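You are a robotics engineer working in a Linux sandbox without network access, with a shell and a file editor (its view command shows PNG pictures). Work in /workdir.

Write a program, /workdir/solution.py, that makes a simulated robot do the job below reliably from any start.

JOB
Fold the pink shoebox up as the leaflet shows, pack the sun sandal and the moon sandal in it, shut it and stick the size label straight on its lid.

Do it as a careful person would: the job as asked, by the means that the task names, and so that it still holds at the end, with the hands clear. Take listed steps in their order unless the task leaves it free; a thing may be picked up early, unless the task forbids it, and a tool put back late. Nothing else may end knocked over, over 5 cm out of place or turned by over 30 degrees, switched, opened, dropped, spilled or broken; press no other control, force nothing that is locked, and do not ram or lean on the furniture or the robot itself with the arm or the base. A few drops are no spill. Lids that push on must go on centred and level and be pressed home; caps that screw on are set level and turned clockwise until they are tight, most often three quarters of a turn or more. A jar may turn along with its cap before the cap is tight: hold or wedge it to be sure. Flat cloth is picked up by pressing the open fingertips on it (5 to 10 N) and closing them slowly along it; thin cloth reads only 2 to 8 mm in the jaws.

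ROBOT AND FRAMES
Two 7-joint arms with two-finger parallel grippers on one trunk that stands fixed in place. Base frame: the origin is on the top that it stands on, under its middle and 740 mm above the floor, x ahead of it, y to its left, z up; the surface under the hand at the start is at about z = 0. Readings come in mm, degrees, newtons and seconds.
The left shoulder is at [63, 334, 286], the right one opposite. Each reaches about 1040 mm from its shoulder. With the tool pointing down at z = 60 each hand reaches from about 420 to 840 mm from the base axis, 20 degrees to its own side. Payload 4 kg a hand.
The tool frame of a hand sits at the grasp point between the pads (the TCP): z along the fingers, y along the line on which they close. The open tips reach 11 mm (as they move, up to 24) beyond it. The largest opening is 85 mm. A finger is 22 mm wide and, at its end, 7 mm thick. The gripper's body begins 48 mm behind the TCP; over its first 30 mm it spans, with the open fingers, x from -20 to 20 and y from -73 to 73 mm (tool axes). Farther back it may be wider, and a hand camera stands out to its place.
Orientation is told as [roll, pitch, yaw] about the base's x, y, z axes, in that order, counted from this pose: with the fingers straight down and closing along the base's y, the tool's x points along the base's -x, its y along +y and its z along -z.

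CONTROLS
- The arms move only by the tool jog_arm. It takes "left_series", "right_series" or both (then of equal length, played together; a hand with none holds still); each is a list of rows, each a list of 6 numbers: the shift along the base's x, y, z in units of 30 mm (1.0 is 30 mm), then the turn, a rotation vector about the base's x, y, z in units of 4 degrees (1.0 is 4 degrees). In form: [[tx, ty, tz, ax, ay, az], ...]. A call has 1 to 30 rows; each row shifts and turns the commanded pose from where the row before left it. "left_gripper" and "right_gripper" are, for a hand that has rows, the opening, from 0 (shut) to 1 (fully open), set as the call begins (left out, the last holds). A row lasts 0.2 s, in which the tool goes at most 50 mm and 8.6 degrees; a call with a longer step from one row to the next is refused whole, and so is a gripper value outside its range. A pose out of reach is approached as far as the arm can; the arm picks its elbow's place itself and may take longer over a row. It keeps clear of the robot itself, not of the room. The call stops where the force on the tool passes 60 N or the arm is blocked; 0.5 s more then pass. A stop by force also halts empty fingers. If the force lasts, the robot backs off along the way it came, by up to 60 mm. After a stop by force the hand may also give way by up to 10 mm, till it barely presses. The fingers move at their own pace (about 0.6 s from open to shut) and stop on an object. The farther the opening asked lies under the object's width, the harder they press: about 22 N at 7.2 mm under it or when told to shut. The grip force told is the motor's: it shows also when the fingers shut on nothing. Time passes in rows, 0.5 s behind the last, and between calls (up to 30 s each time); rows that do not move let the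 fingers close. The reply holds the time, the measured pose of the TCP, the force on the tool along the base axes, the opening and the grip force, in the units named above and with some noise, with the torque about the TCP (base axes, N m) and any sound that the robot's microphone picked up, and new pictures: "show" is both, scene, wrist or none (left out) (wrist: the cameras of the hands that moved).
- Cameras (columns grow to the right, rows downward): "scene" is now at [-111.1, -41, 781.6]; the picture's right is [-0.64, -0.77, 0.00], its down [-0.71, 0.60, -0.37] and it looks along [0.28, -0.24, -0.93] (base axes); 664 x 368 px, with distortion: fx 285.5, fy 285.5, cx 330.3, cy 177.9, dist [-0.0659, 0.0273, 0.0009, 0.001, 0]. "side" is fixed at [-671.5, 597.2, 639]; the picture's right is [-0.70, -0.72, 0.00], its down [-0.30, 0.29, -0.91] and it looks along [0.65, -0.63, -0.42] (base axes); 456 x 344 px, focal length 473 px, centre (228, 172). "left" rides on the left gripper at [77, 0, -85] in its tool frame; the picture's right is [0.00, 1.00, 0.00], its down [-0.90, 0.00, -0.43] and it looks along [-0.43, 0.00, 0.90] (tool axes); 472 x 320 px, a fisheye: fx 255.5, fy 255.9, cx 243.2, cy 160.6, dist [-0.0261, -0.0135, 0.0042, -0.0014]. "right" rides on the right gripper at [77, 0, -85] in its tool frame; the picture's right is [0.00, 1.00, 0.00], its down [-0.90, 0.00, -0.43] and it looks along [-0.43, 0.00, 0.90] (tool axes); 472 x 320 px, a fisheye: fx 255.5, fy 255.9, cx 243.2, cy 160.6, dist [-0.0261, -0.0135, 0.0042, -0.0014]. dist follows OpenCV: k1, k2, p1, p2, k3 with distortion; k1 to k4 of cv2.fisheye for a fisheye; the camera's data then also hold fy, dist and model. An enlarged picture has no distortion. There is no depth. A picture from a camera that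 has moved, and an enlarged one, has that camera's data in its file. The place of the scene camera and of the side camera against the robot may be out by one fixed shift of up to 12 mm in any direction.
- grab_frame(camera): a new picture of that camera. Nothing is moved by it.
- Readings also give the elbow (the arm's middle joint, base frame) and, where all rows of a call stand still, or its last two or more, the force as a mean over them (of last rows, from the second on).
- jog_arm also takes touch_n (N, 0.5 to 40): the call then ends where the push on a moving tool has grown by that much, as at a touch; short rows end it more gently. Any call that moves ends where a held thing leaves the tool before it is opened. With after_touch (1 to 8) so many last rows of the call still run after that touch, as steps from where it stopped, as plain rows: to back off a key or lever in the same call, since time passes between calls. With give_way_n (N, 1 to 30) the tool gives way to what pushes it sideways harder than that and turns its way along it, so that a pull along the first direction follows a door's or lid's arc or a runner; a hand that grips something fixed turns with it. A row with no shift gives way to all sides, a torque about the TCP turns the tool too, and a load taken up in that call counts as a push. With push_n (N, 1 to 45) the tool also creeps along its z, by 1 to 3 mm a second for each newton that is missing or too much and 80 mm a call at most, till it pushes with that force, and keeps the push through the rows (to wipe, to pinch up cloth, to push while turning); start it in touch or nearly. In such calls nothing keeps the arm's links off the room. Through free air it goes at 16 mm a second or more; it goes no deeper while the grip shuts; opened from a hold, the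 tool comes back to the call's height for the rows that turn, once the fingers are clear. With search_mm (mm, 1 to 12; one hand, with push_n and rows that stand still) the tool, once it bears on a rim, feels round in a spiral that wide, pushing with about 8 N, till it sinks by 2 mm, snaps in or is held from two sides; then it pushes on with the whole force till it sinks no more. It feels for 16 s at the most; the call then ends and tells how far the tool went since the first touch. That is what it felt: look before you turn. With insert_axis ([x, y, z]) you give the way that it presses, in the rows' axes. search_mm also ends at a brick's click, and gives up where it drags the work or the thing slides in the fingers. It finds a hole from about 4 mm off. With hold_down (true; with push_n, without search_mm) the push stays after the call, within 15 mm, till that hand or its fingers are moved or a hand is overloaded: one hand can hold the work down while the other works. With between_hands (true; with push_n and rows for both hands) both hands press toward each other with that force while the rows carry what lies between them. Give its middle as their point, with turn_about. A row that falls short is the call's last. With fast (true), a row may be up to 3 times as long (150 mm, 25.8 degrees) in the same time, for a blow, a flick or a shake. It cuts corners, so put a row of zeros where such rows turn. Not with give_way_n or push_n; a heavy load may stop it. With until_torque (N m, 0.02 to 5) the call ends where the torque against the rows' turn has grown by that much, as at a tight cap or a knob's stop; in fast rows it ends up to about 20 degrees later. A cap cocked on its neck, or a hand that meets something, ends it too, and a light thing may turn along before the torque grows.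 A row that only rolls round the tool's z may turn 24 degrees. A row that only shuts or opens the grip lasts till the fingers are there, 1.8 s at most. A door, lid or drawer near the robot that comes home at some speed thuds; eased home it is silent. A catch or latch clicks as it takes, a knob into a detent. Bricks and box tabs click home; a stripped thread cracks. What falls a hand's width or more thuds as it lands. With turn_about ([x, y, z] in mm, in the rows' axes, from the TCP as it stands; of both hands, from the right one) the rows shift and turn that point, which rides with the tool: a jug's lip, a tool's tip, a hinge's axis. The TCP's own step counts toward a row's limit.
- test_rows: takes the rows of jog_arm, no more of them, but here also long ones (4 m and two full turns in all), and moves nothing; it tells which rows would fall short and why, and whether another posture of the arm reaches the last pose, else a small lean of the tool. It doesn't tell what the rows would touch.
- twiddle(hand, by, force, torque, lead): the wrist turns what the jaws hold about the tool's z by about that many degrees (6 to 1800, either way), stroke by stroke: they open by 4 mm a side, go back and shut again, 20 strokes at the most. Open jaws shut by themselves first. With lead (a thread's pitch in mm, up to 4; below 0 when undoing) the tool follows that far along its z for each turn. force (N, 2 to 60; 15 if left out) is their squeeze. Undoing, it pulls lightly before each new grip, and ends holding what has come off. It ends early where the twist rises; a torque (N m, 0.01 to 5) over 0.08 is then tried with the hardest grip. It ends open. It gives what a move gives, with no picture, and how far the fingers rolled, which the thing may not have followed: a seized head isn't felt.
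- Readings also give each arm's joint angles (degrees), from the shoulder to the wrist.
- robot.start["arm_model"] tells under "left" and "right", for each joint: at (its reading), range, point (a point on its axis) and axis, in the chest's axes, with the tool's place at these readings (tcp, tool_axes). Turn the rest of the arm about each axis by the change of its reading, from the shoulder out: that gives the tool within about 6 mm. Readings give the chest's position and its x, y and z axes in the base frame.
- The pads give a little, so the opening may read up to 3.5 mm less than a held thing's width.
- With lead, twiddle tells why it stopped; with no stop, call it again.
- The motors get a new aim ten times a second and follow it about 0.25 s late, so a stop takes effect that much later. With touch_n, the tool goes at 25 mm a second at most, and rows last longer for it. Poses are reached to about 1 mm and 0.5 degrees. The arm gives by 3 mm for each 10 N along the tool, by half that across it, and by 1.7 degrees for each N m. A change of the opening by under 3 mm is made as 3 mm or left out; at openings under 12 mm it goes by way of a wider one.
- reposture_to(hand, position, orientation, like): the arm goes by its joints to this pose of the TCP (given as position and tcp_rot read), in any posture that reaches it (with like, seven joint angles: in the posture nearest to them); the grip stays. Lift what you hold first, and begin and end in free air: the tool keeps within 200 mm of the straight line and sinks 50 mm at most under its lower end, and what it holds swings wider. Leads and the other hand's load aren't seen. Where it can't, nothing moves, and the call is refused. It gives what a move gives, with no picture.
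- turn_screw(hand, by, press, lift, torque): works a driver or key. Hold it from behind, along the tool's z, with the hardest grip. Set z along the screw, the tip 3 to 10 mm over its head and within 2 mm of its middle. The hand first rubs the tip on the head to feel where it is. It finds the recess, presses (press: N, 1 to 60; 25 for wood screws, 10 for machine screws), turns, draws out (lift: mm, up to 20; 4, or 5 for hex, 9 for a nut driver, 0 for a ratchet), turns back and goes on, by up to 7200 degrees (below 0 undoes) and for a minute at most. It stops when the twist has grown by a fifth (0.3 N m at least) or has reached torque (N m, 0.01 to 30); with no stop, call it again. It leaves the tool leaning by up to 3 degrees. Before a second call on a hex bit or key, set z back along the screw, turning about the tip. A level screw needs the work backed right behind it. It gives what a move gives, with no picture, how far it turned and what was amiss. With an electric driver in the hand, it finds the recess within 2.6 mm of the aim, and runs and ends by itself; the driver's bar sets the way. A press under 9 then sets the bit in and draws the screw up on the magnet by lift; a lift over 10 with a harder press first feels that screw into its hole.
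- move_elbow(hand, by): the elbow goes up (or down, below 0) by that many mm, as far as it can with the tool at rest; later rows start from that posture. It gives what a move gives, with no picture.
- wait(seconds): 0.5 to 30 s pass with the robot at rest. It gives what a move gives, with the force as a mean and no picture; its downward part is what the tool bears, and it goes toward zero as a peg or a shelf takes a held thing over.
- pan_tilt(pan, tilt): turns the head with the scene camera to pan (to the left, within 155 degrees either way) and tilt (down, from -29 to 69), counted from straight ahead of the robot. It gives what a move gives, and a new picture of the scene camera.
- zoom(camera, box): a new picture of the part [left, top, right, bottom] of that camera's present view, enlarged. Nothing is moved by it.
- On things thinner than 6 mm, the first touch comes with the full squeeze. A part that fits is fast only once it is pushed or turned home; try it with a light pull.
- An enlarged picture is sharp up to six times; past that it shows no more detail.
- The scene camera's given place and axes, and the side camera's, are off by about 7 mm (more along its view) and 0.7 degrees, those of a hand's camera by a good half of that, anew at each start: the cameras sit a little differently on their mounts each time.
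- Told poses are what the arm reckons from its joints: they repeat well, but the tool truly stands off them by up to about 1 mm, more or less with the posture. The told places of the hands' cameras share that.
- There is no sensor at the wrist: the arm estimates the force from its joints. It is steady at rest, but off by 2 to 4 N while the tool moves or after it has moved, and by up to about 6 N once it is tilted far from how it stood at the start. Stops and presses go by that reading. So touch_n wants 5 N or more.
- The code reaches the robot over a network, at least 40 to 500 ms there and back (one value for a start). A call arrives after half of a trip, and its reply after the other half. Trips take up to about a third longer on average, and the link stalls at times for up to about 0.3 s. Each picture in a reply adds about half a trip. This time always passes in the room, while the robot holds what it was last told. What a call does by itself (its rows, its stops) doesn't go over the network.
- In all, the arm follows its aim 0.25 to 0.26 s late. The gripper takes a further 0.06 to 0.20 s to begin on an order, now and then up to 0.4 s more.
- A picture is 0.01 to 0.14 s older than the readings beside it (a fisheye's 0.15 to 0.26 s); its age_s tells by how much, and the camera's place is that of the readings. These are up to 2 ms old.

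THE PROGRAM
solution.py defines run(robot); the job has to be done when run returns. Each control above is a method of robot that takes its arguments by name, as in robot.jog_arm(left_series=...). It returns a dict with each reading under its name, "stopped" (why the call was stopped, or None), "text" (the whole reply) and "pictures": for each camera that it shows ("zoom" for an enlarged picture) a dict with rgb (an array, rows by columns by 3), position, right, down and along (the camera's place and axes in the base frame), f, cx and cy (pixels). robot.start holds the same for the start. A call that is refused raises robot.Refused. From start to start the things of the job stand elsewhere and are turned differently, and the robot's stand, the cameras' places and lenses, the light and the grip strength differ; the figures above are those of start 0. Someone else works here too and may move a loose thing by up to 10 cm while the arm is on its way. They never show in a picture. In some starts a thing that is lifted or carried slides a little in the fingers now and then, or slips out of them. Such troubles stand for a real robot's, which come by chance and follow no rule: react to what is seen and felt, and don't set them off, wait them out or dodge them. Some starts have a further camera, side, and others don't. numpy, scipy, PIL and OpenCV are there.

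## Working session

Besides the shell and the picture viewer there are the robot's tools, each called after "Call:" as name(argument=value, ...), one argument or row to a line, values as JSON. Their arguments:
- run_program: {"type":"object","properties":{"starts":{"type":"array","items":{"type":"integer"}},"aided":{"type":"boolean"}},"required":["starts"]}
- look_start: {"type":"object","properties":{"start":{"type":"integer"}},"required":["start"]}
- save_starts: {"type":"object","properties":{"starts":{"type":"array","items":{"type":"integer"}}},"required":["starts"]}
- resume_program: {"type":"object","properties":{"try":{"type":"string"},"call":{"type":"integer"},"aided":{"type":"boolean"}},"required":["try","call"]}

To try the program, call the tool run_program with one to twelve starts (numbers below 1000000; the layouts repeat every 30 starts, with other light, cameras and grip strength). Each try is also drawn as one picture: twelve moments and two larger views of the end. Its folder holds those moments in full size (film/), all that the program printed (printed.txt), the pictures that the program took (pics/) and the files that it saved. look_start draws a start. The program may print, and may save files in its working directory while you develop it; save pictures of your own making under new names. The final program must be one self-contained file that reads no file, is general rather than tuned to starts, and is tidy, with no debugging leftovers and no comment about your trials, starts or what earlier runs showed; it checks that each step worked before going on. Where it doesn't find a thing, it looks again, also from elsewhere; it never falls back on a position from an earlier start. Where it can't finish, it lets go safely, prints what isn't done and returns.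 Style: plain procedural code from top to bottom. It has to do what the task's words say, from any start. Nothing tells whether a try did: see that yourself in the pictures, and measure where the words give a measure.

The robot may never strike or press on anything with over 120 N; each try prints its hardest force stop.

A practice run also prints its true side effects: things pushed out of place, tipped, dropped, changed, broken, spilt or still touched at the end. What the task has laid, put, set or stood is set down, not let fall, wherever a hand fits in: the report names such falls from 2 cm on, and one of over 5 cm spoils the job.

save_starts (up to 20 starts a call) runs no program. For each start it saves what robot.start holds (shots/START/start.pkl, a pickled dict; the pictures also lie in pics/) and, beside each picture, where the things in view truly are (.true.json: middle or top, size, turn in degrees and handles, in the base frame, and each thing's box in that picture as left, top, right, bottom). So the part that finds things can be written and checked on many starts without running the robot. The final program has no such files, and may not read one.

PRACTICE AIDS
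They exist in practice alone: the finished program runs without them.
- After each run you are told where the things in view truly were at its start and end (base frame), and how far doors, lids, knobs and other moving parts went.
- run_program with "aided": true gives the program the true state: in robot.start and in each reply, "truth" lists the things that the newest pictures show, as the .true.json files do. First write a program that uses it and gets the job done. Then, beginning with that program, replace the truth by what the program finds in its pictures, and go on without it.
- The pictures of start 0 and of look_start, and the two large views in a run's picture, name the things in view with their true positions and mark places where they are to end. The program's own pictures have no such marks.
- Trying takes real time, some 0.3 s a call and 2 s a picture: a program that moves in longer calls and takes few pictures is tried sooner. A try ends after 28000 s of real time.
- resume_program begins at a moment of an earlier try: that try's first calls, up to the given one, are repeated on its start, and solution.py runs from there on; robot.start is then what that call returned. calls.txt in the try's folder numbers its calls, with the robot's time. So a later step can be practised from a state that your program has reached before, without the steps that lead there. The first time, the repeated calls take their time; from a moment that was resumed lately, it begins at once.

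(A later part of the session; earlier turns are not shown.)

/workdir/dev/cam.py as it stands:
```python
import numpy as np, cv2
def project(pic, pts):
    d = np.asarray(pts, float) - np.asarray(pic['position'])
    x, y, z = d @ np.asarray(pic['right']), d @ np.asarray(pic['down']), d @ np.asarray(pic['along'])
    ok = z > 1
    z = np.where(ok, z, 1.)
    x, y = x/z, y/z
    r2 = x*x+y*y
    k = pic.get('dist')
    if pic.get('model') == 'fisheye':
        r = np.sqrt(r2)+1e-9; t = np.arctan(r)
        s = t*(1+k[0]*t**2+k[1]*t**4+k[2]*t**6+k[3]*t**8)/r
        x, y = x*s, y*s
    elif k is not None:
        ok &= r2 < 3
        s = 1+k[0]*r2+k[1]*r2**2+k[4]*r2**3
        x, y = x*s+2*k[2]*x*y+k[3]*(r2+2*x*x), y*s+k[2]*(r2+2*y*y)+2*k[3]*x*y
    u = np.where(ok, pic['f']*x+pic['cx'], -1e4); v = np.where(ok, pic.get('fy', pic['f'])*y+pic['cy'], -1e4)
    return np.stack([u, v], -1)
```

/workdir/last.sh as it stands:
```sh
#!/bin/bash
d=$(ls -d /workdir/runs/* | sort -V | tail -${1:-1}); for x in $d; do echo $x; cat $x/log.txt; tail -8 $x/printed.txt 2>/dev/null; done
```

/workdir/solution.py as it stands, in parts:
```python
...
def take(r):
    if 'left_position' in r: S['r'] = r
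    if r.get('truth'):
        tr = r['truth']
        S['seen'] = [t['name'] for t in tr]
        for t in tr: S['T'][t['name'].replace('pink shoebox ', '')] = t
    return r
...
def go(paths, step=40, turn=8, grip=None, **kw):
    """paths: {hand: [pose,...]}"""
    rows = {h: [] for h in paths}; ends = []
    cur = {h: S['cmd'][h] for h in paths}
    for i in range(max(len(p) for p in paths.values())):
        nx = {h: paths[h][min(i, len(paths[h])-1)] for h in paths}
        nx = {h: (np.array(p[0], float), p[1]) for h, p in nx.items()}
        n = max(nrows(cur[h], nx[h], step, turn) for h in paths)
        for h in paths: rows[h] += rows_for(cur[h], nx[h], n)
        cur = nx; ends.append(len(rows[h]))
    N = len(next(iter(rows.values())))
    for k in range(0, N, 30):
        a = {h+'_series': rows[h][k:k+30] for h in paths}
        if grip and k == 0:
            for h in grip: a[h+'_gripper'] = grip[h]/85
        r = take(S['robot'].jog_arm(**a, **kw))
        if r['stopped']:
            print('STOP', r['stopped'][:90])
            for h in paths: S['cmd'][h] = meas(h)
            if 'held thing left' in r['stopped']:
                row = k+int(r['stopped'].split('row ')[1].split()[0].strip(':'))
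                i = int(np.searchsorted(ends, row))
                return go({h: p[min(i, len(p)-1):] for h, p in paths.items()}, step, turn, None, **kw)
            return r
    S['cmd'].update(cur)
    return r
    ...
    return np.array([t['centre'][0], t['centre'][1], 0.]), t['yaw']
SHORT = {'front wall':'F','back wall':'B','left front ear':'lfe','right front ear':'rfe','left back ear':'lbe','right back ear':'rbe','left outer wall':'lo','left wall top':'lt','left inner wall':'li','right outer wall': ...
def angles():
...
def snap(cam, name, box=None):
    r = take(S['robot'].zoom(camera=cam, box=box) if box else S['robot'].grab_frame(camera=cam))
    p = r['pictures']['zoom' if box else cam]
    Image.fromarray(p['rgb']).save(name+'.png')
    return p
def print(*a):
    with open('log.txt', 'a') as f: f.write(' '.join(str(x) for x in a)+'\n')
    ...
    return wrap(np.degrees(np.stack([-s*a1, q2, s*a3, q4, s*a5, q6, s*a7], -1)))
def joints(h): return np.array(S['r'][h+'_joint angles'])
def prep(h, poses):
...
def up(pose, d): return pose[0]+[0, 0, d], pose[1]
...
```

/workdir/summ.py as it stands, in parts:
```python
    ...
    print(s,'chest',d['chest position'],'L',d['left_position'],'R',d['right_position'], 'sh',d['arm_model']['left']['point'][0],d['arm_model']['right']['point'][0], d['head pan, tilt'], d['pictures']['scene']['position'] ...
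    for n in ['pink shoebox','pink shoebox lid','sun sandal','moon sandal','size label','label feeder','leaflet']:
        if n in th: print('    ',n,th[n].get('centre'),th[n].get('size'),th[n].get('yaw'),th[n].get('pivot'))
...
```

View /workdir/pics/a.png

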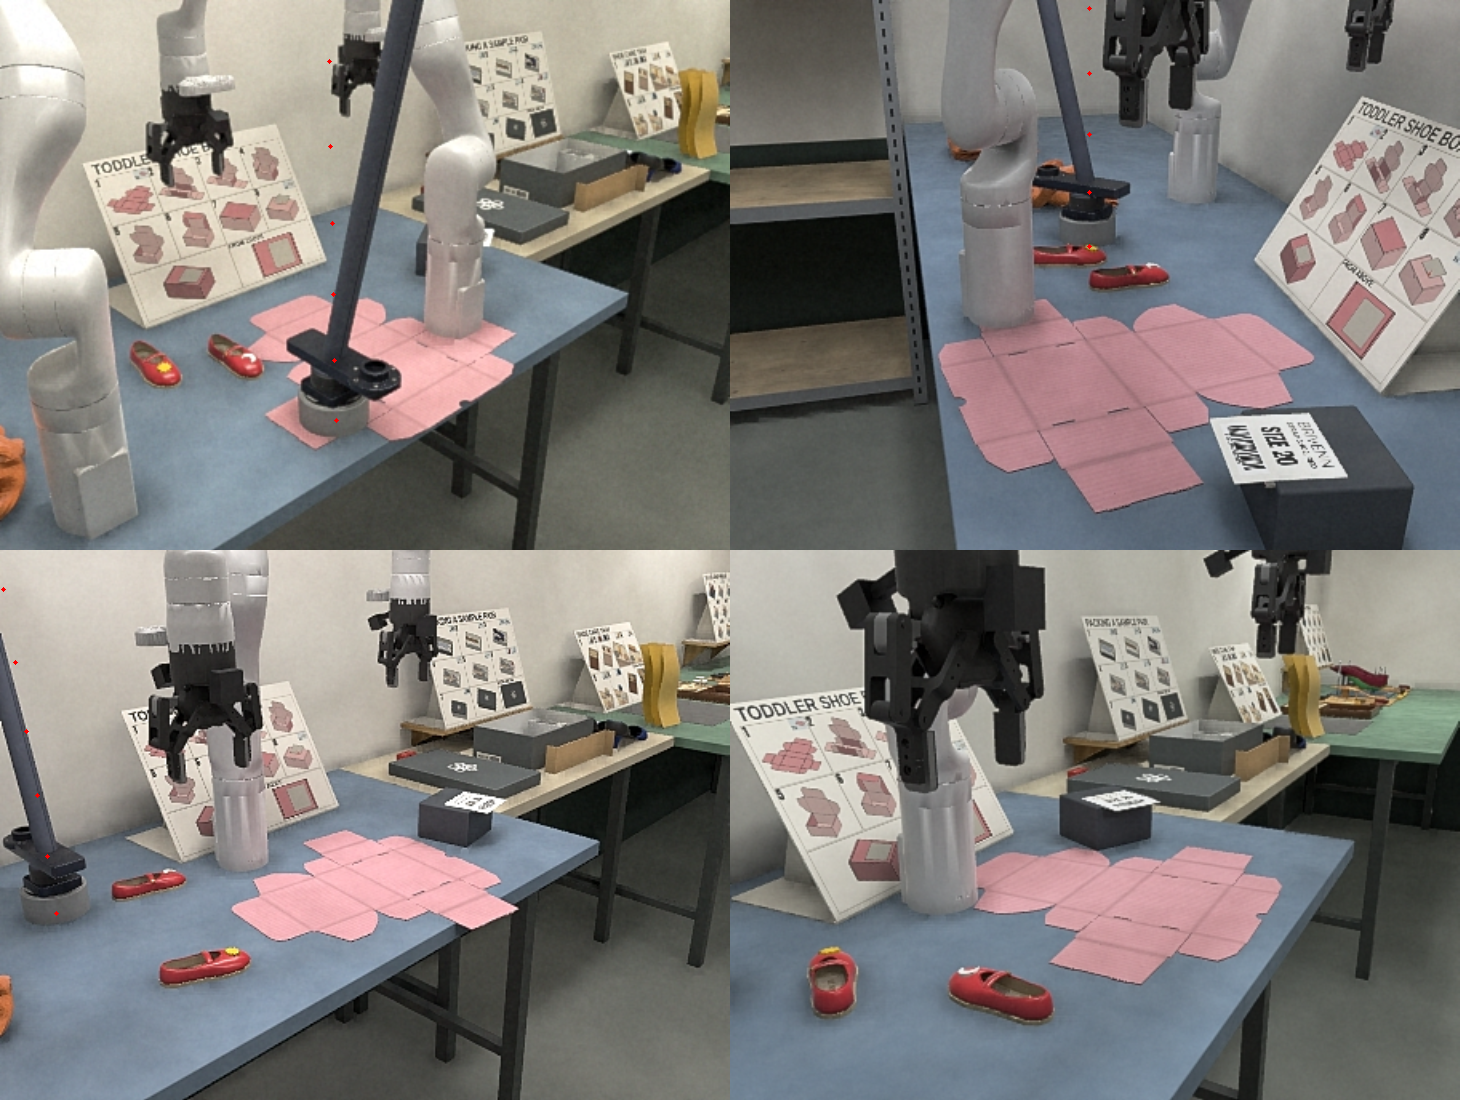

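```bash
cd /workdir; mkdir -p src; cat > src/a_geo.py <<'EOF'
"""Fold the pink shoebox, pack the two sandals, shut the lid and stick the size label on it.

Lengths are in mm and angles in degrees. A pose is a pair (position, axes as columns).
The box's own frame has u along the front wall, v toward the lid's hinge and z up.
"""
import itertools

import cv2
import numpy as np
from scipy import ndimage
from scipy.spatial.transform import Rotation

# Everything that is known so far: the robot, its last readings and what has been seen.
WORLD = {}

X, Y, Z = np.eye(3)
HANDS = ('left', 'right')
OTHER = {'left': 'right', 'right': 'left'}


# ---------------------------------------------------------------- geometry

def vec(*values):
    return np.array(values, float)


def unit(v):
    return np.asarray(v, float) / np.linalg.norm(v)


def sin(angle):
    return np.sin(np.radians(angle))


def cos(angle):
    return np.cos(np.radians(angle))


def wrap(angle):
    return (angle + 180) % 360 - 180


def heading(v):
    return float(np.degrees(np.arctan2(v[1], v[0])))


def turn(axis, angle):
    return Rotation.from_rotvec(unit(axis) * np.radians(angle)).as_matrix()


def angle_between(a, b):
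    return float(np.degrees(np.arccos(np.clip((np.sum(a * b) - 1) / 2, -1, 1))))


def level_pose(x, y, yaw, z=0.0):
    return vec(x, y, z), turn(Z, yaw)


def compose(a, b):
    return a[0] + a[1] @ b[0], a[1] @ b[1]


def inverse(a):
    return -a[1].T @ a[0], a[1].T


def place(pose, points):
    return pose[0] + np.asarray(points, float) @ pose[1].T


def shifted(pose, by):
    return pose[0] + by, pose[1]


def backed(pose, by):
    """The tool pose drawn back along the fingers."""
    return pose[0] - by * pose[1][:, 2], pose[1]


def swung(point, axis, angle):
    """The motion that turns things about an axis through a point."""
    axes = turn(axis, angle)
    return point - axes @ point, axes


def blend(a, b, share):
    twist = Rotation.from_matrix(b[1] @ a[1].T).as_rotvec()
    return a[0] + share * (b[0] - a[0]), Rotation.from_rotvec(share * twist).as_matrix() @ a[1]


def rectangle(x0, x1, y0, y1):
    return np.array([(x0, y0), (x1, y0), (x1, y1), (x0, y1)], float)


def at_height(outline, z):
    return np.c_[outline, np.full(len(outline), z)]


def outward_normals(outline):
    edges = np.roll(outline, -1, 0) - outline
    normals = np.c_[edges[:, 1], -edges[:, 0]] / np.linalg.norm(edges, axis=1)[:, None]
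    return normals * np.sign(np.sum(normals * (outline - outline.mean(0)), 1))[:, None]


def prism(pose, outline, low, high):
    """A solid: a convex outline in the pose's x-y plane, drawn out along its z."""
    outline = np.asarray(outline, float)
    normals = outward_normals(outline)
    return {'pose': pose, 'outline': outline, 'normals': normals,
            'offsets': np.sum(normals * outline, 1), 'low': low, 'high': high}


def distance_to(solid, points):
    local = (points.reshape(-1, 3) - solid['pose'][0]) @ solid['pose'][1]
    side = (solid['normals'] @ local[:, :2].T - solid['offsets'][:, None]).max(0)
    cap = np.maximum(solid['low'] - local[:, 2], local[:, 2] - solid['high'])
    outside = np.hypot(np.maximum(side, 0), np.maximum(cap, 0))
    return (outside + np.minimum(np.maximum(side, cap), 0)).reshape(points.shape[:-1])


ORIGIN = level_pose(0, 0, 0)


# ---------------------------------------------------------------- the blank

CARD = 1.6
WALL_V, WALL_TOP, SIDE_U, EAR_U, WING_U = 60.0, 128.0, 88.2, 86.0, 80.0
ROLL_U, INNER_U, INNER_END, TUCK_V, TUCK_END = 156.3, 161.0, 227.5, 245.7, 309.0


def blank_panels():
    """Each panel's parent, a point on its crease, the crease's axis and its outline when flat."""
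    panels = {
        'base': (None, (0, 0), X, rectangle(-SIDE_U, SIDE_U, -WALL_V, WALL_V)),
        'front': ('base', (0, -WALL_V), -X, rectangle(-EAR_U, EAR_U, -127.6, -WALL_V)),
        'back': ('base', (0, WALL_V), X, rectangle(-EAR_U, EAR_U, WALL_V, WALL_TOP)),
        'lid': ('back', (0, WALL_TOP), X, rectangle(-WING_U, WING_U, WALL_TOP, TUCK_V)),
        'tuck': ('lid', (0, TUCK_V), X,
                 [(-76, TUCK_V), (76, TUCK_V), (76, 289), (70, 303), (56, TUCK_END),
                  (-56, TUCK_END), (-70, 303), (-76, 289)]),
    }
    ear = np.array([(EAR_U, 62), (137.5, 62), (141.5, 66), (141.5, 111), (117.5, 125), (EAR_U, 126.5)])
    wing = np.array([(WING_U, 131.5), (88, 132.5), (98, 136.5), (110, 143.5), (124, 158),
                     (139.6, 180.5), (139.6, 221), (WING_U, 242)])
    inner = np.array([(INNER_U, -58), (INNER_END, -55), (INNER_END, 55), (INNER_U, 58)])
    for side in (1, -1):
        axis = -side * Y
        panels['front ear', side] = ('front', (side * EAR_U, 0), axis, ear * (side, -1))
        panels['back ear', side] = ('back', (side * EAR_U, 0), axis, ear * (side, 1))
        panels['outer', side] = ('base', (side * SIDE_U, 0), axis,
                                 rectangle(SIDE_U, ROLL_U, -61, 61) * (side, 1))
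        panels['rim', side] = (('outer', side), (side * ROLL_U, 0), axis,
                               rectangle(ROLL_U, INNER_U, -58, 58) * (side, 1))
        panels['inner', side] = (('rim', side), (side * INNER_U, 0), axis, inner * (side, 1))
        panels['wing', side] = ('lid', (side * WING_U, 0), axis, wing * (side, 1))
    return {name: (parent, vec(*point, CARD / 2), axis, np.array(outline, float))
            for name, (parent, point, axis, outline) in panels.items()}


PANELS = blank_panels()


def panel_poses(folds, pose=ORIGIN):
    """For each panel, the motion from where it lies in the flat blank to where it is."""
    poses = {'base': pose}
    for name, (parent, point, axis, _) in PANELS.items():
        if parent:
            poses[name] = compose(poses[parent], swung(point, axis, folds[name]))
    return poses


def box_solids(without=()):
    if 'box' not in WORLD:
        return []
    poses = panel_poses(WORLD['folds'], WORLD['box'])
    return [prism(poses[name], PANELS[name][3], 0, CARD) for name in PANELS if name not in without]


EOF
cat > src/b_arm.py <<'EOF'
# ---------------------------------------------------------------- the arms

SIDE = {'left': 1, 'right': -1}
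SHOULDER = {'left': vec(60, 330, 285.7), 'right': vec(60, -330, 285.7)}
UPPER_ARM, FOREARM, HAND = 420.8, 314.4, 309.5
JOINT_HIGH = vec(175, 126, 175, 145, 175, 117, 175)
JOINT_LOW = vec(-175, -126, -175, 12, -175, -117, -175)
DOWN = np.diag([-1.0, 1.0, -1.0])
HEAD = vec(-110, 0, 790)
MAST = [prism(ORIGIN, [(52 * cos(a), 52 * sin(a)) for a in range(0, 360, 45)], 0, 85),
        prism(ORIGIN, rectangle(-120, 75, -34, 34), 80, 115),
        prism((vec(-5, 0, 100), turn(Y, -12)), rectangle(-25, 25, -25, 25), 0, 720),
        prism(ORIGIN, rectangle(-260, -50, -105, 105), 730, 950)]
FINGER_BALLS, HAND_BALLS = 4, 20


def tip_reach(opening):
    """How far the fingertips stand beyond the TCP."""
    return np.sqrt(57.5 ** 2 - (opening / 2 - 5.7) ** 2) - 33.0


def tool_axes(along, across):
    """Tool axes with the fingers pointing along one direction and closing across another."""
    z = unit(along)
    y = unit(across - z * (across @ z))
    return np.c_[np.cross(y, z), y, z]


def tip_at(point, axes, opening=0.0, x=0.0, y=0.0):
    """The tool pose that puts a spot on the end of the fingers at a point."""
    return point - axes @ vec(x, y, tip_reach(opening)), axes


def hand_balls(opening):
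    """Balls (x, y, z, radius) in the tool frame that cover the hand, the fingers first."""
    pairs = [(0, opening / 2 + 2, 10, 12), (0, opening / 2 + 8, -15, 15), (0, opening / 4 + 30, -42, 18),
             (0, 50, -66, 21), (0, 22, -88, 25), (58, 28, -155, 27)]
    singles = [(0, 0, -62, 22), (0, 0, -124, 41), (-42, 0, -103, 23), (82, 0, -101, 21),
               (0, 0, -170, 40), (0, 0, -215, 40), (0, 0, -260, 48), (0, 0, -HAND, 58)]
    return np.array([(x, s * y, z, r) for x, y, z, r in pairs for s in (1, -1)] + singles, float)


def about_z(a):
    c, s, o = np.cos(a), np.sin(a), np.zeros_like(a)
    return np.stack([c, -s, o, s, c, o, o, o, o + 1], -1).reshape(np.shape(a) + (3, 3))


def about_y(a):
    c, s, o = np.cos(a), np.sin(a), np.zeros_like(a)
    return np.stack([c, o, s, o, o + 1, o, -s, o, c], -1).reshape(np.shape(a) + (3, 3))


def forward(hand, joints):
    """Elbow, wrist, TCP, tool axes and joint axes for any number of postures."""
    s, a = SIDE[hand], np.radians(joints)
    frames = [about_z(-s * a[..., 0])]
    for i in range(1, 7):
        frames.append(frames[-1] @ (about_y(a[..., i]) if i % 2 else about_z(s * a[..., i])))
    elbow = SHOULDER[hand] + UPPER_ARM * frames[1][..., 2]
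    wrist = elbow + FOREARM * frames[3][..., 2]
    spindles = [f[..., 1] if i % 2 else (s if i else -s) * f[..., 2] for i, f in enumerate(frames)]
    return elbow, wrist, wrist + HAND * frames[6][..., 2], frames[6] * (-1, -1, 1), np.stack(spindles, -2)


def postures(hand, position, axes, twist, flip):
    """Joint angles for tool poses, given the upper arm's twist and the way the wrist bends."""
    s = SIDE[hand]
    w = position - HAND * axes[..., 2] - SHOULDER[hand]
    a4 = np.arccos(np.clip((np.sum(w * w, -1) - UPPER_ARM ** 2 - FOREARM ** 2)
                           / (2 * UPPER_ARM * FOREARM), -1, 1))
    a3 = np.full_like(a4, s * np.radians(twist))
    x, y = FOREARM * np.sin(a4) * np.cos(a3), FOREARM * np.sin(a4) * np.sin(a3)
    z = UPPER_ARM + FOREARM * np.cos(a4)
    a2 = np.arccos(np.clip(w[..., 2] / np.hypot(x, z), -1, 1)) - np.arctan2(x, z)
    a1 = np.arctan2(w[..., 1], w[..., 0]) - np.arctan2(y, x * np.cos(a2) + z * np.sin(a2))
    rest = np.swapaxes(about_z(a1) @ about_y(a2) @ about_z(a3) @ about_y(a4), -1, -2) @ (axes * (-1, -1, 1))
    a5 = np.arctan2(flip * rest[..., 1, 2], flip * rest[..., 0, 2])
    a6 = flip * np.arccos(np.clip(rest[..., 2, 2], -1, 1))
    a7 = np.arctan2(flip * rest[..., 2, 1], -flip * rest[..., 2, 0])
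    return wrap(np.degrees(np.stack([-s * a1, a2, s * a3, a4, s * a5, a6, s * a7], -1)))


def follow(hand, joints, position, axes):
    """The postures that small jogs to these poses lead to, and by how much they miss them."""
    for _ in range(2):
        elbow, wrist, tcp, now, spindles = forward(hand, joints)
        pivots = np.stack([np.broadcast_to(SHOULDER[hand], tcp.shape)] * 3 + [elbow] + [wrist] * 3, 1)
        jacobian = np.concatenate([np.cross(spindles, tcp[:, None] - pivots) / 300, spindles], 2)
        error = np.c_[(position - tcp) / 300, np.cross(now, axes, axis=1).sum(2) / 2]
        square = np.swapaxes(jacobian, 1, 2) @ jacobian + 1e-4 * np.eye(6)
        joints = joints + np.degrees(jacobian @ np.linalg.solve(square, error[..., None]))[..., 0]
    return joints, 300 * np.linalg.norm(error, axis=1)


def arm_balls(hand, joints, opening=85.0):
    """Centres and radii of balls that cover the hand, the arm and what the hand carries."""
    elbow, wrist, tcp, axes, _ = forward(hand, joints)
    local = np.vstack([hand_balls(opening), WORLD['load'][hand]])
    riding = tcp[..., None, :] + local[:, :3] @ np.swapaxes(axes, -1, -2)
    links = [wrist + share * (elbow - wrist) for share in (0.25, 0.5, 0.75, 1)]
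    links += [elbow + share * (SHOULDER[hand] - elbow) for share in (0.2, 0.4, 0.6, 0.8, 1)]
    links += [np.broadcast_to(SHOULDER[hand] - drop * Z, tcp.shape) for drop in (70, 130, 190, 250)]
    centres = np.concatenate([riding[..., :HAND_BALLS, :], np.stack(links, -2), riding[..., HAND_BALLS:, :]], -2)
    radii = np.r_[local[:HAND_BALLS, 3], 45, 46, 52, 68, 56, 50, 50, 56, 66, 54, 52, 52, 52, local[HAND_BALLS:, 3]]
    return centres, radii


def gap_between(a, b):
    """The least gap between each set of balls in a and all the balls in b."""
    others = b[0].reshape(-1, 3)
    squares = np.sum(a[0] ** 2, -1)[..., None] + np.sum(others ** 2, 1) - 2 * a[0] @ others.T
    gaps = np.sqrt(np.maximum(squares, 0)) - np.resize(b[1], len(others))
    return (gaps.min(-1) - a[1]).min(-1)


def clearance(balls, card, fingers_touch):
    """The least room that each posture leaves; card may be passed more closely than hard things."""
    centres, radii = balls
    own, loose = slice(HAND_BALLS + 5, HAND_BALLS + 13), np.r_[:HAND_BALLS + 7, HAND_BALLS + 13:len(radii)]
    far = np.r_[:HAND_BALLS, HAND_BALLS + 13:len(radii)]
    room = gap_between((centres[..., far, :], radii[far]), (centres.reshape(-1, len(radii), 3)[0, own][3:], radii[own][3:]))
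    body = slice(FINGER_BALLS, HAND_BALLS + 4)
    room = np.minimum(room, (centres[..., body, 2] - radii[body]).min(-1) + 8)
    for solid in MAST + list(WORLD['solids'].values()):
        room = np.minimum(room, (distance_to(solid, centres[..., loose, :]) - radii[loose]).min(-1))
    near = slice(FINGER_BALLS if fingers_touch else 0, HAND_BALLS + 2)
    for solid in card:
        room = np.minimum(room, (distance_to(solid, centres[..., near, :]) - radii[near]).min(-1) + 12)
    return room


# ---------------------------------------------------------------- moving

def note(reply):
    if 'left_position' in reply:
        WORLD['reading'] = reply
    return reply


def reading(hand, name):
    return np.array(WORLD['reading'][f'{hand}_{name}'], float)


def tool_pose(hand):
    axes = Rotation.from_euler('xyz', reading(hand, 'tcp_rot'), degrees=True).as_matrix() @ DOWN
    return reading(hand, 'position'), axes


def pause(seconds):
    note(WORLD['robot'].wait(seconds=seconds))


def jog_rows(start, poses, step):
    rows = []
    for pose in poses:
        shift = pose[0] - start[0]
        twist = np.degrees(Rotation.from_matrix(pose[1] @ start[1].T).as_rotvec())
        count = int(max(np.linalg.norm(shift) / step, np.linalg.norm(twist) / 8)) + 1
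        rows += [(np.r_[shift / 30, twist / 4] / count, blend(start, pose, (i + 1) / count)) for i in range(count)]
        start = pose
    return rows


def move(hand, poses, step=25.0, opening=None, **options):
    """Jog a hand through poses, by at most step mm a row. Returns why it stopped early, if it did."""
    rows = jog_rows(WORLD['aim'][hand], poses, step)
    grip = {} if opening is None else {f'{hand}_gripper': opening / 85}
    while rows:
        series = {f'{hand}_series': [row.tolist() for row, _ in rows[:30]]}
        stopped = note(WORLD['robot'].jog_arm(**series, **grip, **options))['stopped']
        grip = {}
        if stopped:
            WORLD['aim'][hand] = tool_pose(hand)
            if 'held thing' not in stopped or len(WORLD['load'][hand]):
                return stopped
            done = int(np.argmin([np.linalg.norm(pose[0] - tool_pose(hand)[0]) for _, pose in rows[:30]]))
            rows = jog_rows(WORLD['aim'][hand], [pose for _, pose in rows[min(done + 1, len(rows) - 1):]], 45)
        else:
            WORLD['aim'][hand], rows = rows[:30][-1][1], rows[30:]
    if np.linalg.norm(WORLD['aim'][hand][0] - tool_pose(hand)[0]) > 20:
        WORLD['aim'][hand] = tool_pose(hand)
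        return 'it fell short'
    return None


def set_opening(hand, opening):
    move(hand, [WORLD['aim'][hand]], opening=opening)


def joint_span(a, b):
    return np.abs((b - a) * (1.5, 1.5, 1, 1, 0.6, 0.8, 0.5)).max(-1)


def free_legs(hand, starts, ends, blocker, margin):
    """Which straight joint-space legs keep the margin from everything."""
    starts, ends = np.broadcast_arrays(np.atleast_2d(starts), np.atleast_2d(ends))
    count = int(joint_span(starts, ends).max() / 4) + 3
    free, card = np.ones(len(starts), bool), box_solids()
    for shares in (np.linspace(0, 1, 7)[1:], np.linspace(0, 1, count)[1:]):
        if free.any():
            joints = starts[free, None] + shares[:, None] * (ends - starts)[free, None]
            balls = arm_balls(hand, joints, float(reading(hand, 'opening')))
            room = np.minimum(clearance(balls, card, False), gap_between(balls, blocker))
            free[free] = room.min(1) > margin
    return free


def route(hand, start, goal, other_joints):
    """Postures that lead from start to goal past everything, or None."""
    if joint_span(start, goal) < 0.5:
        return []
    blocker = arm_balls(OTHER[hand], other_joints)
    ends = arm_balls(hand, np.array([start, goal]), float(reading(hand, 'opening')))
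    room = np.minimum(clearance(ends, box_solids(), False), gap_between(ends, blocker))
    if room[1] < 0:
        return None
    margin = min(25.0, room.min() - 3)
    if free_legs(hand, start, goal, blocker, margin)[0]:
        return [goal]
    random = WORLD['random']
    for spread in (12, 25, 45):
        vias = start + random.uniform(0, 1, (120, 1)) * (goal - start) + random.normal(0, spread, (120, 7))
        vias = np.clip(vias - vec(0, spread / 2, 0, spread / 2, 0, 0, 0), JOINT_LOW + 8, JOINT_HIGH - 8)
        vias = vias[(vias[:, 1] > -25) & (np.abs(vias[:, 5]) > 12)]
        vias = vias[np.argsort(joint_span(start, vias) + joint_span(vias, goal))]
        out, back = free_legs(hand, start, vias, blocker, margin), free_legs(hand, goal, vias, blocker, margin)
        if (out & back).any():
            return [vias[out & back][0], goal]
        for first in vias[out][:5] if back.any() and spread > 12 else ():
            joined = free_legs(hand, first, vias[back][:15], blocker, margin)
            if joined.any():
                return [first, vias[back][:15][joined][0], goal]
    return None


def reposture(hand, start, goal):
    """Go along a straight joint-space leg, in pieces over which the tool keeps near a line."""
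    track = forward(hand, start + np.linspace(0, 1, 11)[:, None] * (goal - start))[2]
    bulge = np.linalg.norm(track - np.linspace(track[0], track[-1], 11), axis=1).max()
    if bulge > 110 or track[:, 2].min() < min(track[0, 2], track[-1, 2]) - 30:
        reposture(hand, start, (start + goal) / 2)
        reposture(hand, (start + goal) / 2, goal)
        return
    position, axes = forward(hand, goal)[2:4]
    orientation = Rotation.from_matrix(axes @ DOWN).as_euler('xyz', degrees=True)
    note(WORLD['robot'].reposture_to(hand=hand, position=position.tolist(),
                                     orientation=orientation.tolist(), like=goal.tolist()))
    WORLD['aim'][hand] = position, axes


def rests(hand):
    """Ways for a hand that has nothing to do: stay, or wait high up and out of the head's view."""
    now = reading(hand, 'joint angles')
    joints = np.array([now] + [(swing, lean, 0, bend, 0, min(110, 180 - lean - bend), np.clip(now[6], -150, 150))
                               for swing in range(-160, 161, 20) for lean, bend in ((5, 90), (20, 70), (-15, 95))])
    centres, radii = arm_balls(hand, joints)
    room = clearance((centres, radii), box_solids(), False)
    costs = 0.15 * joint_span(now, joints) + np.maximum(0, 60 - room)
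    costs[0] = 0
    if 'box' in WORLD:
        sight = np.linspace(HEAD, WORLD['box'][0], 10), np.linspace(0, 200, 10)
        costs += 0.5 * np.maximum(0, -gap_between((centres[:, :HAND_BALLS + 7], radii[:HAND_BALLS + 7]), sight))
    return [{'hand': hand, 'joints': joints[i], 'balls': (centres[i:i + 1], radii), 'cost': costs[i]}
            for i in np.argsort(costs) if i == 0 or room[i] > 25]


def itinerary(goals):
    """Legs that bring both arms to their goal postures, one arm at a time, or None."""
    orders = [[(hand, goals[hand]), (OTHER[hand], goals[OTHER[hand]])] for hand in HANDS]
    for hand in HANDS:
        busy = arm_balls(OTHER[hand], np.linspace(reading(OTHER[hand], 'joint angles'), goals[OTHER[hand]], 6))
        aside = [rest['joints'] for rest in rests(hand) if gap_between(rest['balls'], busy).min() > 70]
        orders += [[(hand, joints), (OTHER[hand], goals[OTHER[hand]]), (hand, goals[hand])] for joints in aside[:1]]
    for order in orders:
        now, legs = {hand: reading(hand, 'joint angles') for hand in HANDS}, []
        for hand, goal in order:
            stops = route(hand, now[hand], goal, now[OTHER[hand]])
            if stops is None:
                break
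            legs += [(hand, a, b) for a, b in zip([now[hand]] + stops, stops)]
            now[hand] = goal
        else:
            return legs
    return None


def way(poses, opening=0.0, cost=0.0, hands=HANDS, **details):
    """One manner of doing a stroke: the tool poses from its start in free air to its end."""
    return {'poses': poses, 'opening': opening, 'cost': cost, 'hands': hands, **details}


def evenly(poses, count):
    """Positions and axes at even steps along a list of poses."""
    positions = np.array([pose[0] for pose in poses + poses[-1:]])
    turns = Rotation.from_matrix(np.array([pose[1] for pose in poses + poses[-1:]]))
    twists = (turns[1:] * turns[:-1].inv()).as_rotvec()
    lengths = np.linalg.norm(np.diff(positions, axis=0), axis=1) + 200 * np.linalg.norm(twists, axis=1) + 1e-6
    marks = np.interp(np.linspace(0, lengths.sum(), count), np.r_[0, np.cumsum(lengths)], np.arange(len(positions)))
    index = np.minimum(marks.astype(int), len(poses) - 1)
    share = (marks - index)[:, None]
    return (positions[index] + share * (positions[index + 1] - positions[index]),
            (Rotation.from_rotvec(share * twists[index]) * turns[index]).as_matrix())


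def options(hand, ways, frame, card, from_here=False):
    """The ways that this hand can go through, each with a posture to start in, the best first."""
    ways = [w for w in ways if hand in w['hands']]
    if not ways:
        return []
    count = int(np.clip(max(len(jog_rows(w['poses'][0], w['poses'], 30)) for w in ways[:3]), 3, 45))
    tracks = [evenly([compose(frame, pose) for pose in w['poses']], count) for w in ways]
    positions, axes = np.array([t[0] for t in tracks]), np.array([t[1] for t in tracks])
    now = reading(hand, 'joint angles')
    seeds = [np.tile(now, (len(ways), 1))] if from_here else [
        postures(hand, positions[:, 0], axes[:, 0], twist, flip)
        for twist in (0, 30, -30, 65, -65) for flip in (1, -1)]
    index, joints = np.tile(np.arange(len(ways)), len(seeds)), np.concatenate(seeds)[:, None]
    for i in range(count):
        reached, miss = follow(hand, joints[:, -1], positions[index, i], axes[index, i])
        good = ((miss < 4) & (np.abs(reached - joints[:, -1]).max(1) < 35)
                & np.all((reached > JOINT_LOW + 2) & (reached < JOINT_HIGH - 2), 1))
        index, joints = index[good], np.concatenate([joints, reached[:, None]], 1)[good]
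    if not len(index):
        return []
    joints = joints[:, 1:]
    centres, radii = arm_balls(hand, joints, ways[0]['opening'])
    room = clearance((centres, radii), card, True).min(1)
    slack = np.minimum(joints - JOINT_LOW, JOINT_HIGH - joints).min(1)
    costs = (np.array([w['cost'] for w in ways])[index] + np.maximum(0, 35 - room)
             + np.maximum(0, vec(15, 15, 15, 6, 25, 12, 25) - slack).sum(1) + 0.1 * np.abs(joints[:, 0, 2])
             + np.maximum(0, 20 - np.abs(joints[..., 5]).min(1)) + 0.06 * joint_span(now, joints[:, 0]))
    return [{**ways[index[i]], 'hand': hand, 'joints': joints[i, 0], 'last': joints[i, -1], 'room': room[i],
             'balls': (centres[i], radii), 'cost': costs[i]} for i in np.argsort(costs) if room[i] > 8]


def pairings(ways, helps=None, frame=ORIGIN, card=None, help_card=None):
    """Pairs of a way for one hand and a way for the other that keep clear of each other, the best first."""
    card = box_solids() if card is None else card
    found = []
    for hand in HANDS:
        works = options(hand, ways, frame, card)[:60]
        if not works:
            continue
        helpers = rests(OTHER[hand]) if helps is None else options(
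            OTHER[hand], helps, frame, card if help_card is None else help_card)[:250]
        if not helpers:
            continue
        middles = np.array([h['balls'][0][len(h['balls'][0]) // 2] for h in helpers]), helpers[0]['balls'][1]
        for work in works:
            if len(found) > 5 and work['cost'] + helpers[0]['cost'] > sorted(f[0] for f in found)[5]:
                break
            rough = gap_between(middles, (work['balls'][0][::3], work['balls'][1]))
            ranks = np.array([h['cost'] for h in helpers]) + np.maximum(0, 45 - rough)
            for i in [i for i in np.argsort(ranks) if rough[i] > 12][:4]:
                gap = gap_between(helpers[i]['balls'], work['balls']).min()
                if gap > 12:
                    found.append((work['cost'] + helpers[i]['cost'] + max(0, 45 - gap), work, helpers[i]))
                    break
    return sorted(found, key=lambda pairing: pairing[0])


def get_ready(found):
    """Bring both hands to the start of the best pairing that can be reached. Returns its two ways."""
    for _, work, helper in found[:8]:
        legs = itinerary({w['hand']: w['joints'] for w in (work, helper)})
        if legs is None:
            continue
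        try:
            for leg in legs:
                reposture(*leg)
        except WORLD['robot'].Refused:
            continue
        return work, helper
    raise RuntimeError('the hands find no way to the work')


EOF
cat > dev/stub.py <<'EOF'
# ---- dev helpers
import time, pickle, traceback
from PIL import Image
np.set_printoptions(precision=1, suppress=True, linewidth=200)
T = {}; T0 = time.time()
def log(*a):
    with open('log.txt', 'a') as f: f.write(' '.join(str(x) for x in a)+'\n')
_note = note
def note(reply):
    if reply.get('truth'):
        WORLD['seen'] = [t['name'].replace('pink shoebox ', '') for t in reply['truth']]
        for t in reply['truth']: T[t['name'].replace('pink shoebox ', '')] = t
    if reply.get('stopped'): log('   STOP', reply['stopped'][:100])
    WORLD['calls'] = WORLD.get('calls', -1)+1
    return _note(reply)
TN = {'front': 'front wall', 'back': 'back wall', 'lid': 'lid', 'tuck': 'tuck flap'}
for s_, n_ in ((1, 'right'), (-1, 'left')):
    TN.update({('front ear', s_): n_+' front ear', ('back ear', s_): n_+' back ear', ('outer', s_): n_+' outer wall', ('rim', s_): n_+' wall top', ('inner', s_): n_+' inner wall', ('wing', s_): n_+' lid wing'})
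def short(n): return n if isinstance(n, str) else ''.join(w[0] for w in n[0].split())+'+-'[n[1] < 0]
def true_box():
    b = T['pink shoebox']; yaw = b['yaw']
    ys = [yaw+wrap(heading(np.array(T[TN[n]]['axis'])*PANELS[n][2][0])-yaw) for n in ('front', 'back', 'lid', 'tuck') if TN[n] in WORLD['seen']]
    return level_pose(b['centre'][0], b['centre'][1], np.clip(np.mean(ys), yaw-0.5, yaw+0.5) if ys else yaw)
def angles():
    b = T.get('pink shoebox', {})
    return f"#{WORLD['calls']} t{WORLD['reading']['t']:.0f} box{'' if 'pink shoebox' in WORLD['seen'] else '?'}{b.get('centre')} y{b.get('yaw')} t{b.get('tilt')} " + ' '.join(f"{short(k)}{'=' if n in WORLD['seen'] else '?'}{T[n]['now']:.0f}" for k, n in TN.items() if n in T and abs(T[n]['now']) > 1.5)
def peek(label='', cams=('scene',)):
    seen = []
    for c in cams: note(WORLD['robot'].grab_frame(camera=c)); seen += WORLD['seen']
    WORLD['seen'] = seen
    log(label, angles())
def st(h):
    return f"{h[0]} p{reading(h, 'position')} err{tool_pose(h)[0]-WORLD['aim'][h][0]} F{reading(h, 'contact_force')} o{reading(h, 'opening')}"
def snap(name, cam='scene', rad=220, at=None):
    pic = note(WORLD['robot'].grab_frame(camera=cam))['pictures'][cam] if cam != 'scene' or 'scene_pic' not in WORLD else WORLD['scene_pic']
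    if cam in ('scene', 'side'):
        p = WORLD['box'][0]+50*Z if at is None else at
        uv = project(pic, p); k = rad*pic['f']/np.linalg.norm(p-pic['position']); H, W = pic['rgb'].shape[:2]
        pic = note(WORLD['robot'].zoom(camera=cam, box=[int(max(0, uv[0]-k)), int(max(0, uv[1]-k*.7)), int(min(W, uv[0]+k)), int(min(H, uv[1]+k*.7))]))['pictures']['zoom']
    Image.fromarray(pic['rgb']).save(name+'.png'); log(name, angles())
_get_ready = get_ready
def get_ready(found):
    t = time.time()
    w, h = _get_ready(found)
    log('  ready', len(found), [(x['hand'], round(x['cost']), round(x.get('room', 0)), x.get('tag'), x['joints'].round().astype(int).tolist()) for x in (w, h)], 'dq', max(np.abs(reading(x['hand'], 'joint angles')-x['joints']).max().round() for x in (w, h)), f'real {time.time()-T0:.0f}')
    return w, h
def begin(robot):
    WORLD.update(robot=robot, load={h: np.zeros((0, 4)) for h in HANDS}, solids={}, random=np.random.default_rng(0), folds={n: 0. for n in PANELS})
    note(robot.start)
    if 'reading' not in WORLD: pause(0.5)
    WORLD['aim'] = {h: tool_pose(h) for h in HANDS}
EOF
cat > dev/truth.py <<'EOF'
def aim_head(p):
    d = p-vec(-155, 0, 830)
    WORLD['scene_pic'] = note(WORLD['robot'].pan_tilt(pan=heading(d), tilt=float(min(69, np.degrees(np.arctan2(-d[2], np.hypot(d[0], d[1])))))))['pictures']['scene']
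def see_box(label='see', cams=('scene',)):
    peek(label, cams)
    WORLD['box'] = true_box()
    WORLD['folds'].update({k: T[n]['now'] for k, n in TN.items() if n in T})
def true_room(start):
    for f in ('scene', 'side', 'left', 'right'):
        note(WORLD['robot'].grab_frame(camera=f)) if 0 else None
    for n, t in ROOM[start].items():
        pose = level_pose(t['centre'][0], t['centre'][1], t['yaw'])
        if n == 'leaflet': WORLD['solids'][n] = prism(pose, rectangle(-210, 210, -97, 97), 0, 265)
        if n == 'label feeder': WORLD['solids'][n] = prism(pose, rectangle(-60, 60, -85, 60), 0, 75)
    WORLD['solids']['wall'] = prism(ORIGIN, rectangle(-2000, -280, -2000, 2000), -700, 2000)
    WORLD['solids']['shirt'] = prism(level_pose(195, -254, 0), rectangle(-110, 110, -120, 120), 0, 50)
EOF
python3 - <<'EOF'
import json,glob
R={}
for s in (3,9,19,20):
    th={}
    for f in glob.glob(f'/workdir/shots/{s}/pics/*.true.json'):
        for t in json.load(open(f))['things']:
            if t['name'] in ('leaflet','label feeder'): th[t['name']]={k:t[k] for k in ('centre','yaw')}
            elif 'sandal' in t['name'] or t['name']=='pink shoebox': print(s,t['name'],t['centre'],t['yaw']) if 'scene' in f else 0
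    R[s]=th
open('/workdir/dev/truth.py','a').write('ROOM = '+repr(R)+'\n'); print(R)
EOF
cat > mk.sh <<'EOF'
#!/bin/bash
cd /workdir; cat src/a_geo.py src/b_arm.py dev/cam.py dev/stub.py "$@" > solution.py
EOF
```

```text
3 pink shoebox [306.0, 490.0, 1.0] 173.0
3 sun sandal [332.0, 55.0, 14.0] -19.0
3 moon sandal [38.0, 145.0, 14.0] -13.0
9 pink shoebox [325.0, 481.0, 1.0] 93.0
9 sun sandal [117.0, 98.0, 14.0] 53.0
9 moon sandal [283.0, 156.0, 14.0] 85.0
19 pink shoebox [404.0, 389.0, 1.0] 93.0
19 sun sandal [189.0, 113.0, 14.0] -178.0
19 moon sandal [121.0, 232.0, 14.0] 103.0
20 pink shoebox [344.0, 413.0, 1.0] 122.0
20 sun sandal [191.0, 250.0, 16.0] 178.0
20 moon sandal [247.0, 136.0, 14.0] -94.0
{3: {'label feeder': {'centre': [263.0, 716.0, 38.0], 'yaw': 101.0}}, 9: {}, 19: {}, 20: {}}
```

```bash
cd /workdir; python3 - <<'EOF'
s=open('dev/truth.py').read()
s=s[:s.index('def true_room')]+'''def true_room():
    t = T.get('label feeder')
    if t: WORLD['solids']['feeder'] = prism(level_pose(t['centre'][0], t['centre'][1], t['yaw']), rectangle(-60, 60, -85, 60), 0, 75)
    WORLD['solids']['leaflet'] = prism(ORIGIN, rectangle(-260, -60, 230, 660), 0, 265)
    WORLD['solids']['wall'] = prism(ORIGIN, rectangle(-2000, -280, -2000, 2000), -700, 2000)
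    WORLD['solids']['shirt'] = prism(level_pose(195, -254, 0), rectangle(-110, 110, -120, 120), 0, 50)
def true_sandal(n):
    t = T[n+' sandal']
    return level_pose(t['centre'][0], t['centre'][1], t['yaw'])
'''
open('dev/truth.py','w').write(s)
EOF
cat > dev/e1.py <<'EOF'
def carry(a, b):
    ways = []
    for spin in (0, 180):
        g = (vec(0, 0, 27), turn(Z, 90+spin) @ DOWN)
        p, q = compose(a, g), compose(b, g)
        ways.append(way([shifted(p, 90*Z), p, shifted(p, 90*Z), shifted(q, 90*Z), q, shifted(q, 90*Z)], 70))
    w, _ = get_ready(pairings(ways)); h, ps = w['hand'], w['poses']
    move(h, ps[:2], opening=70); set_opening(h, 40); move(h, ps[2:5], 40); set_opening(h, 70); move(h, ps[5:])
    log('carry', reading(h, 'joint angles')-w['last'])
def drag(goal, g, depth):
    ways = []
    for spin in range(0, 360, 30):
        for v in (55, 20, 90):
            p = tip_at(vec(0, v, CARD), turn(Z, spin) @ DOWN, g)
            a, b = compose(WORLD['box'], p), compose(goal, p)
            ways.append(way([shifted(a, 50*Z), a, b, shifted(b, 50*Z)], g, abs(v-55)/3))
    w, _ = get_ready(pairings(ways)); h, ps = w['hand'], w['poses']
    move(h, [shifted(ps[1], 10*Z)], opening=g); move(h, [shifted(ps[1], -depth*Z)], 5); log(st(h))
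    move(h, [shifted(ps[2], -depth*Z)], 12); log(st(h)); move(h, ps[3:])
    see_box(f'drag {goal[0]} {heading(goal[1][:, 0]):.0f}')
def run(robot):
    begin(robot); true_room(); aim_head(vec(280, 200, 0)); see_box()
    carry(true_sandal('sun'), level_pose(380, -400, 90))
    carry(true_sandal('moon'), level_pose(380, -500, 90))
    b = WORLD['box']; yaw = heading(b[1][:, 0])
    drag(level_pose(b[0][0], b[0][1]-120, yaw), 85, 8)
    drag(level_pose(300, 180, yaw+np.clip(135-yaw, -30, 30)), 85, 12)
EOF
./mk.sh dev/truth.py dev/e1.py
```

```text
(no output)
```

Call:
run_program(
  starts=[3],
  aided=true,
)

```text
start 3: the program crashed; ended at 23 s after 9 calls; force stops 0; side effects: none; picture: runs/021_start3/film.png
truly, at the start (base frame, mm): pink shoebox middle [306.0, 490.0, 1.0], turned 173.0 degrees; sun sandal middle [332.0, 55.0, 14.0], turned -19.0 degrees; pink shoebox inside top [305.0, 486.0, 2.0], turned 173.0 degrees; moon sandal middle [38.0, 145.0, 14.0], turned -13.0 degrees; size label middle [299.0, 723.0, 75.0], turned 101.0 degrees; label feeder middle [263.0, 716.0, 38.0], turned 101.0 degrees; pink shoebox right front ear middle [206.0, 596.0, 1.0], turned to -0.0 degrees (shut 90.0, open 0.0); pink shoebox right wall top middle [148.0, 510.0, 1.0], turned to 0.0 degrees (shut 90.0, open 0.0); pink shoebox right outer wall middle [185.0, 506.0, 1.0], turned to -0.0 degrees (shut 90.0, open 0.0); pink shoebox right inner wall middle [113.0, 515.0, 1.0], turned to 0.0 degrees (shut 90.0, open 0.0); pink shoebox front wall middle [318.0, 583.0, 1.0], turned to 0.0 degrees (shut 90.0, open 0.0); pink shoebox tuck flap middle [271.0, 216.0, 1.0], turned to -0.0 degrees (shut 90.0, open 0.0); pink shoebox left lid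 wing middle [387.0, 290.0, 1.0], turned to 0.0 degrees (shut 90.0, open 0.0); pink shoebox right back ear middle [182.0, 413.0, 1.0], turned to 0.0 degrees (shut 90.0, open 0.0); pink shoebox lid middle [282.0, 304.0, 1.0], turned to 0.0 degrees (shut 90.0, open 0.0); pink shoebox left front ear middle [430.0, 567.0, 1.0], turned to -0.0 degrees (shut 90.0, open 0.0)
truly, at the end (base frame, mm): pink shoebox middle [306.0, 490.0, 1.0], turned 173.0 degrees; sun sandal middle [380.0, -400.0, 14.0], turned 90.0 degrees; pink shoebox inside top [305.0, 486.0, 2.0], turned 173.0 degrees; moon sandal middle [38.0, 145.0, 14.0], turned -13.0 degrees; size label middle [299.0, 723.0, 75.0], turned 101.0 degrees; orange t-shirt middle [195.0, -254.0, 26.0], its own corners (two of the hem, then the upper outer ends) [[177.0, -246.0, 1.0], [211.0, -305.0, 1.0], [233.0, -341.0, 5.0], [128.0, -181.0, 1.0]], the middle of its top edge [195.0, -369.0, 1.0], 24% lying open; folded t-shirt middle [270.0, -695.0, 31.0], turned 91.0 degrees; folded t-shirt middle [276.0, -701.0, 52.0], turned 90.0 degrees; folded t-shirt middle [267.0, -699.0, 10.0], turned 89.0 degrees; label feeder middle [263.0, 716.0, 38.0], turned 101.0 degrees; pink shoebox right front ear middle [206.0, 596.0, 1.0], turned to -0.0 degrees (shut 90.0, open 0.0); sample box lid middle [47.0, 1025.0, 16.0], turned 180.0 degrees
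truly, parts that move: pink shoebox right front ear turns from 90 (shut) to 0 (open) degrees: -0 at the start, -0 to -0 on the way, -0 at the end; pink shoebox right wall top turns from 90 (shut) to 0 (open) degrees: 0 at the start, 0 to 0 on the way, 0 at the end; pink shoebox right outer wall turns from 90 (shut) to 0 (open) degrees: -0 at the start, -0 to -0 on the way, -0 at the end; pink shoebox right inner wall turns from 90 (shut) to 0 (open) degrees: 0 at the start, 0 to 0 on the way, 0 at the end; pink shoebox front wall turns from 90 (shut) to 0 (open) degrees: 0 at the start, 0 to 0 on the way, 0 at the end; pink shoebox tuck flap turns from 90 (shut) to 0 (open) degrees: -0 at the start, -0 to -0 on the way, -0 at the end; pink shoebox left lid wing turns from 90 (shut) to 0 (open) degrees: 0 at the start, 0 to 0 on the way, 0 at the end; pink shoebox right back ear turns from 90 (shut) to 0 (open) degrees: 0 at the start, 0 to 0 on the way, 0 at the end
Traceback (most recent call last):
  File "solution.py", line 664, in run
    carry(true_sandal('moon'), level_pose(380, -500, 90))
    ~~~~~^^^^^^^^^^^^^^^^^^^^^^^^^^^^^^^^^^^^^^^^^^^^^^^^
  File "solution.py", line 647, in carry
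    w, _ = get_ready(pairings(ways)); h, ps = w['hand'], w['poses']
           ~~~~~~~~~^^^^^^^^^^^^^^^^
  File "solution.py", line 617, in get_ready
    w, h = _get_ready(found)
           ~~~~~~~~~~^^^^^^^
  File "solution.py", line 552, in get_ready
    raise RuntimeError('the hands find no way to the work')
RuntimeError: the hands find no way to the work
```

```bash
cd /workdir; ./last.sh
```

```text
/workdir/runs/021_start3
see #2 t1 box[306.0, 490.0, 1.0] y173.0 t0 
  ready 3 [('right', 11, 46, None, [18, 50, -65, 97, 50, 66, -26]), ('left', 10, 0, None, [-80, 20, 0, 70, 0, 90, -105])] dq 4.0 real 8
carry [ 1.9  1.1  2.5 -1.3  2.3 -0.8  0.2]
    w, _ = get_ready(pairings(ways)); h, ps = w['hand'], w['poses']
           ~~~~~~~~~^^^^^^^^^^^^^^^^
  File "solution.py", line 617, in get_ready
    w, h = _get_ready(found)
           ~~~~~~~~~~^^^^^^^
  File "solution.py", line 552, in get_ready
    raise RuntimeError('the hands find no way to the work')
RuntimeError: the hands find no way to the work
```

```bash
cd /workdir; python3 - <<'EOF'
s=open('dev/e1.py').read()
s='''def carry(a, spots):
    ways = []
    for spin, tilt in itertools.product((0, 180), (0, 15, -15, 30, -30)):
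        g = (vec(0, 0, 27), turn(X, tilt) @ turn(Z, 90+spin) @ DOWN)
        ways.append(way([backed(g, 90), g, shifted(g, 90*Z)], 70, abs(tilt)/2))
    w, _ = get_ready(pairings(ways, frame=a)); h, ps = w['hand'], [compose(a, p) for p in w['poses']]; g = w['poses'][1]
    move(h, ps[:2], opening=70); set_opening(h, 40); move(h, ps[2:], 40)
    ways = []
    for b in spots:
        q = compose(b, g); ways.append(way([shifted(q, 90*Z), q, backed(q, 90)], 70, hands=(h,)))
    w, _ = get_ready(pairings(ways)); ps = w['poses']
    move(h, ps[:2]); set_opening(h, 70); move(h, ps[2:])
'''+s[s.index('def drag'):]
s=s.replace("level_pose(380, -400, 90))","[level_pose(380, -400, 90)])").replace("level_pose(380, -500, 90))","[level_pose(x, y, a) for x, y in ((380, -480), (50, 700), (-120, 50), (-120, -80)) for a in range(0, 360, 45)])")
open('dev/e1.py','w').write(s)
EOF
./mk.sh dev/truth.py dev/e1.py
```

```text
(no output)
```

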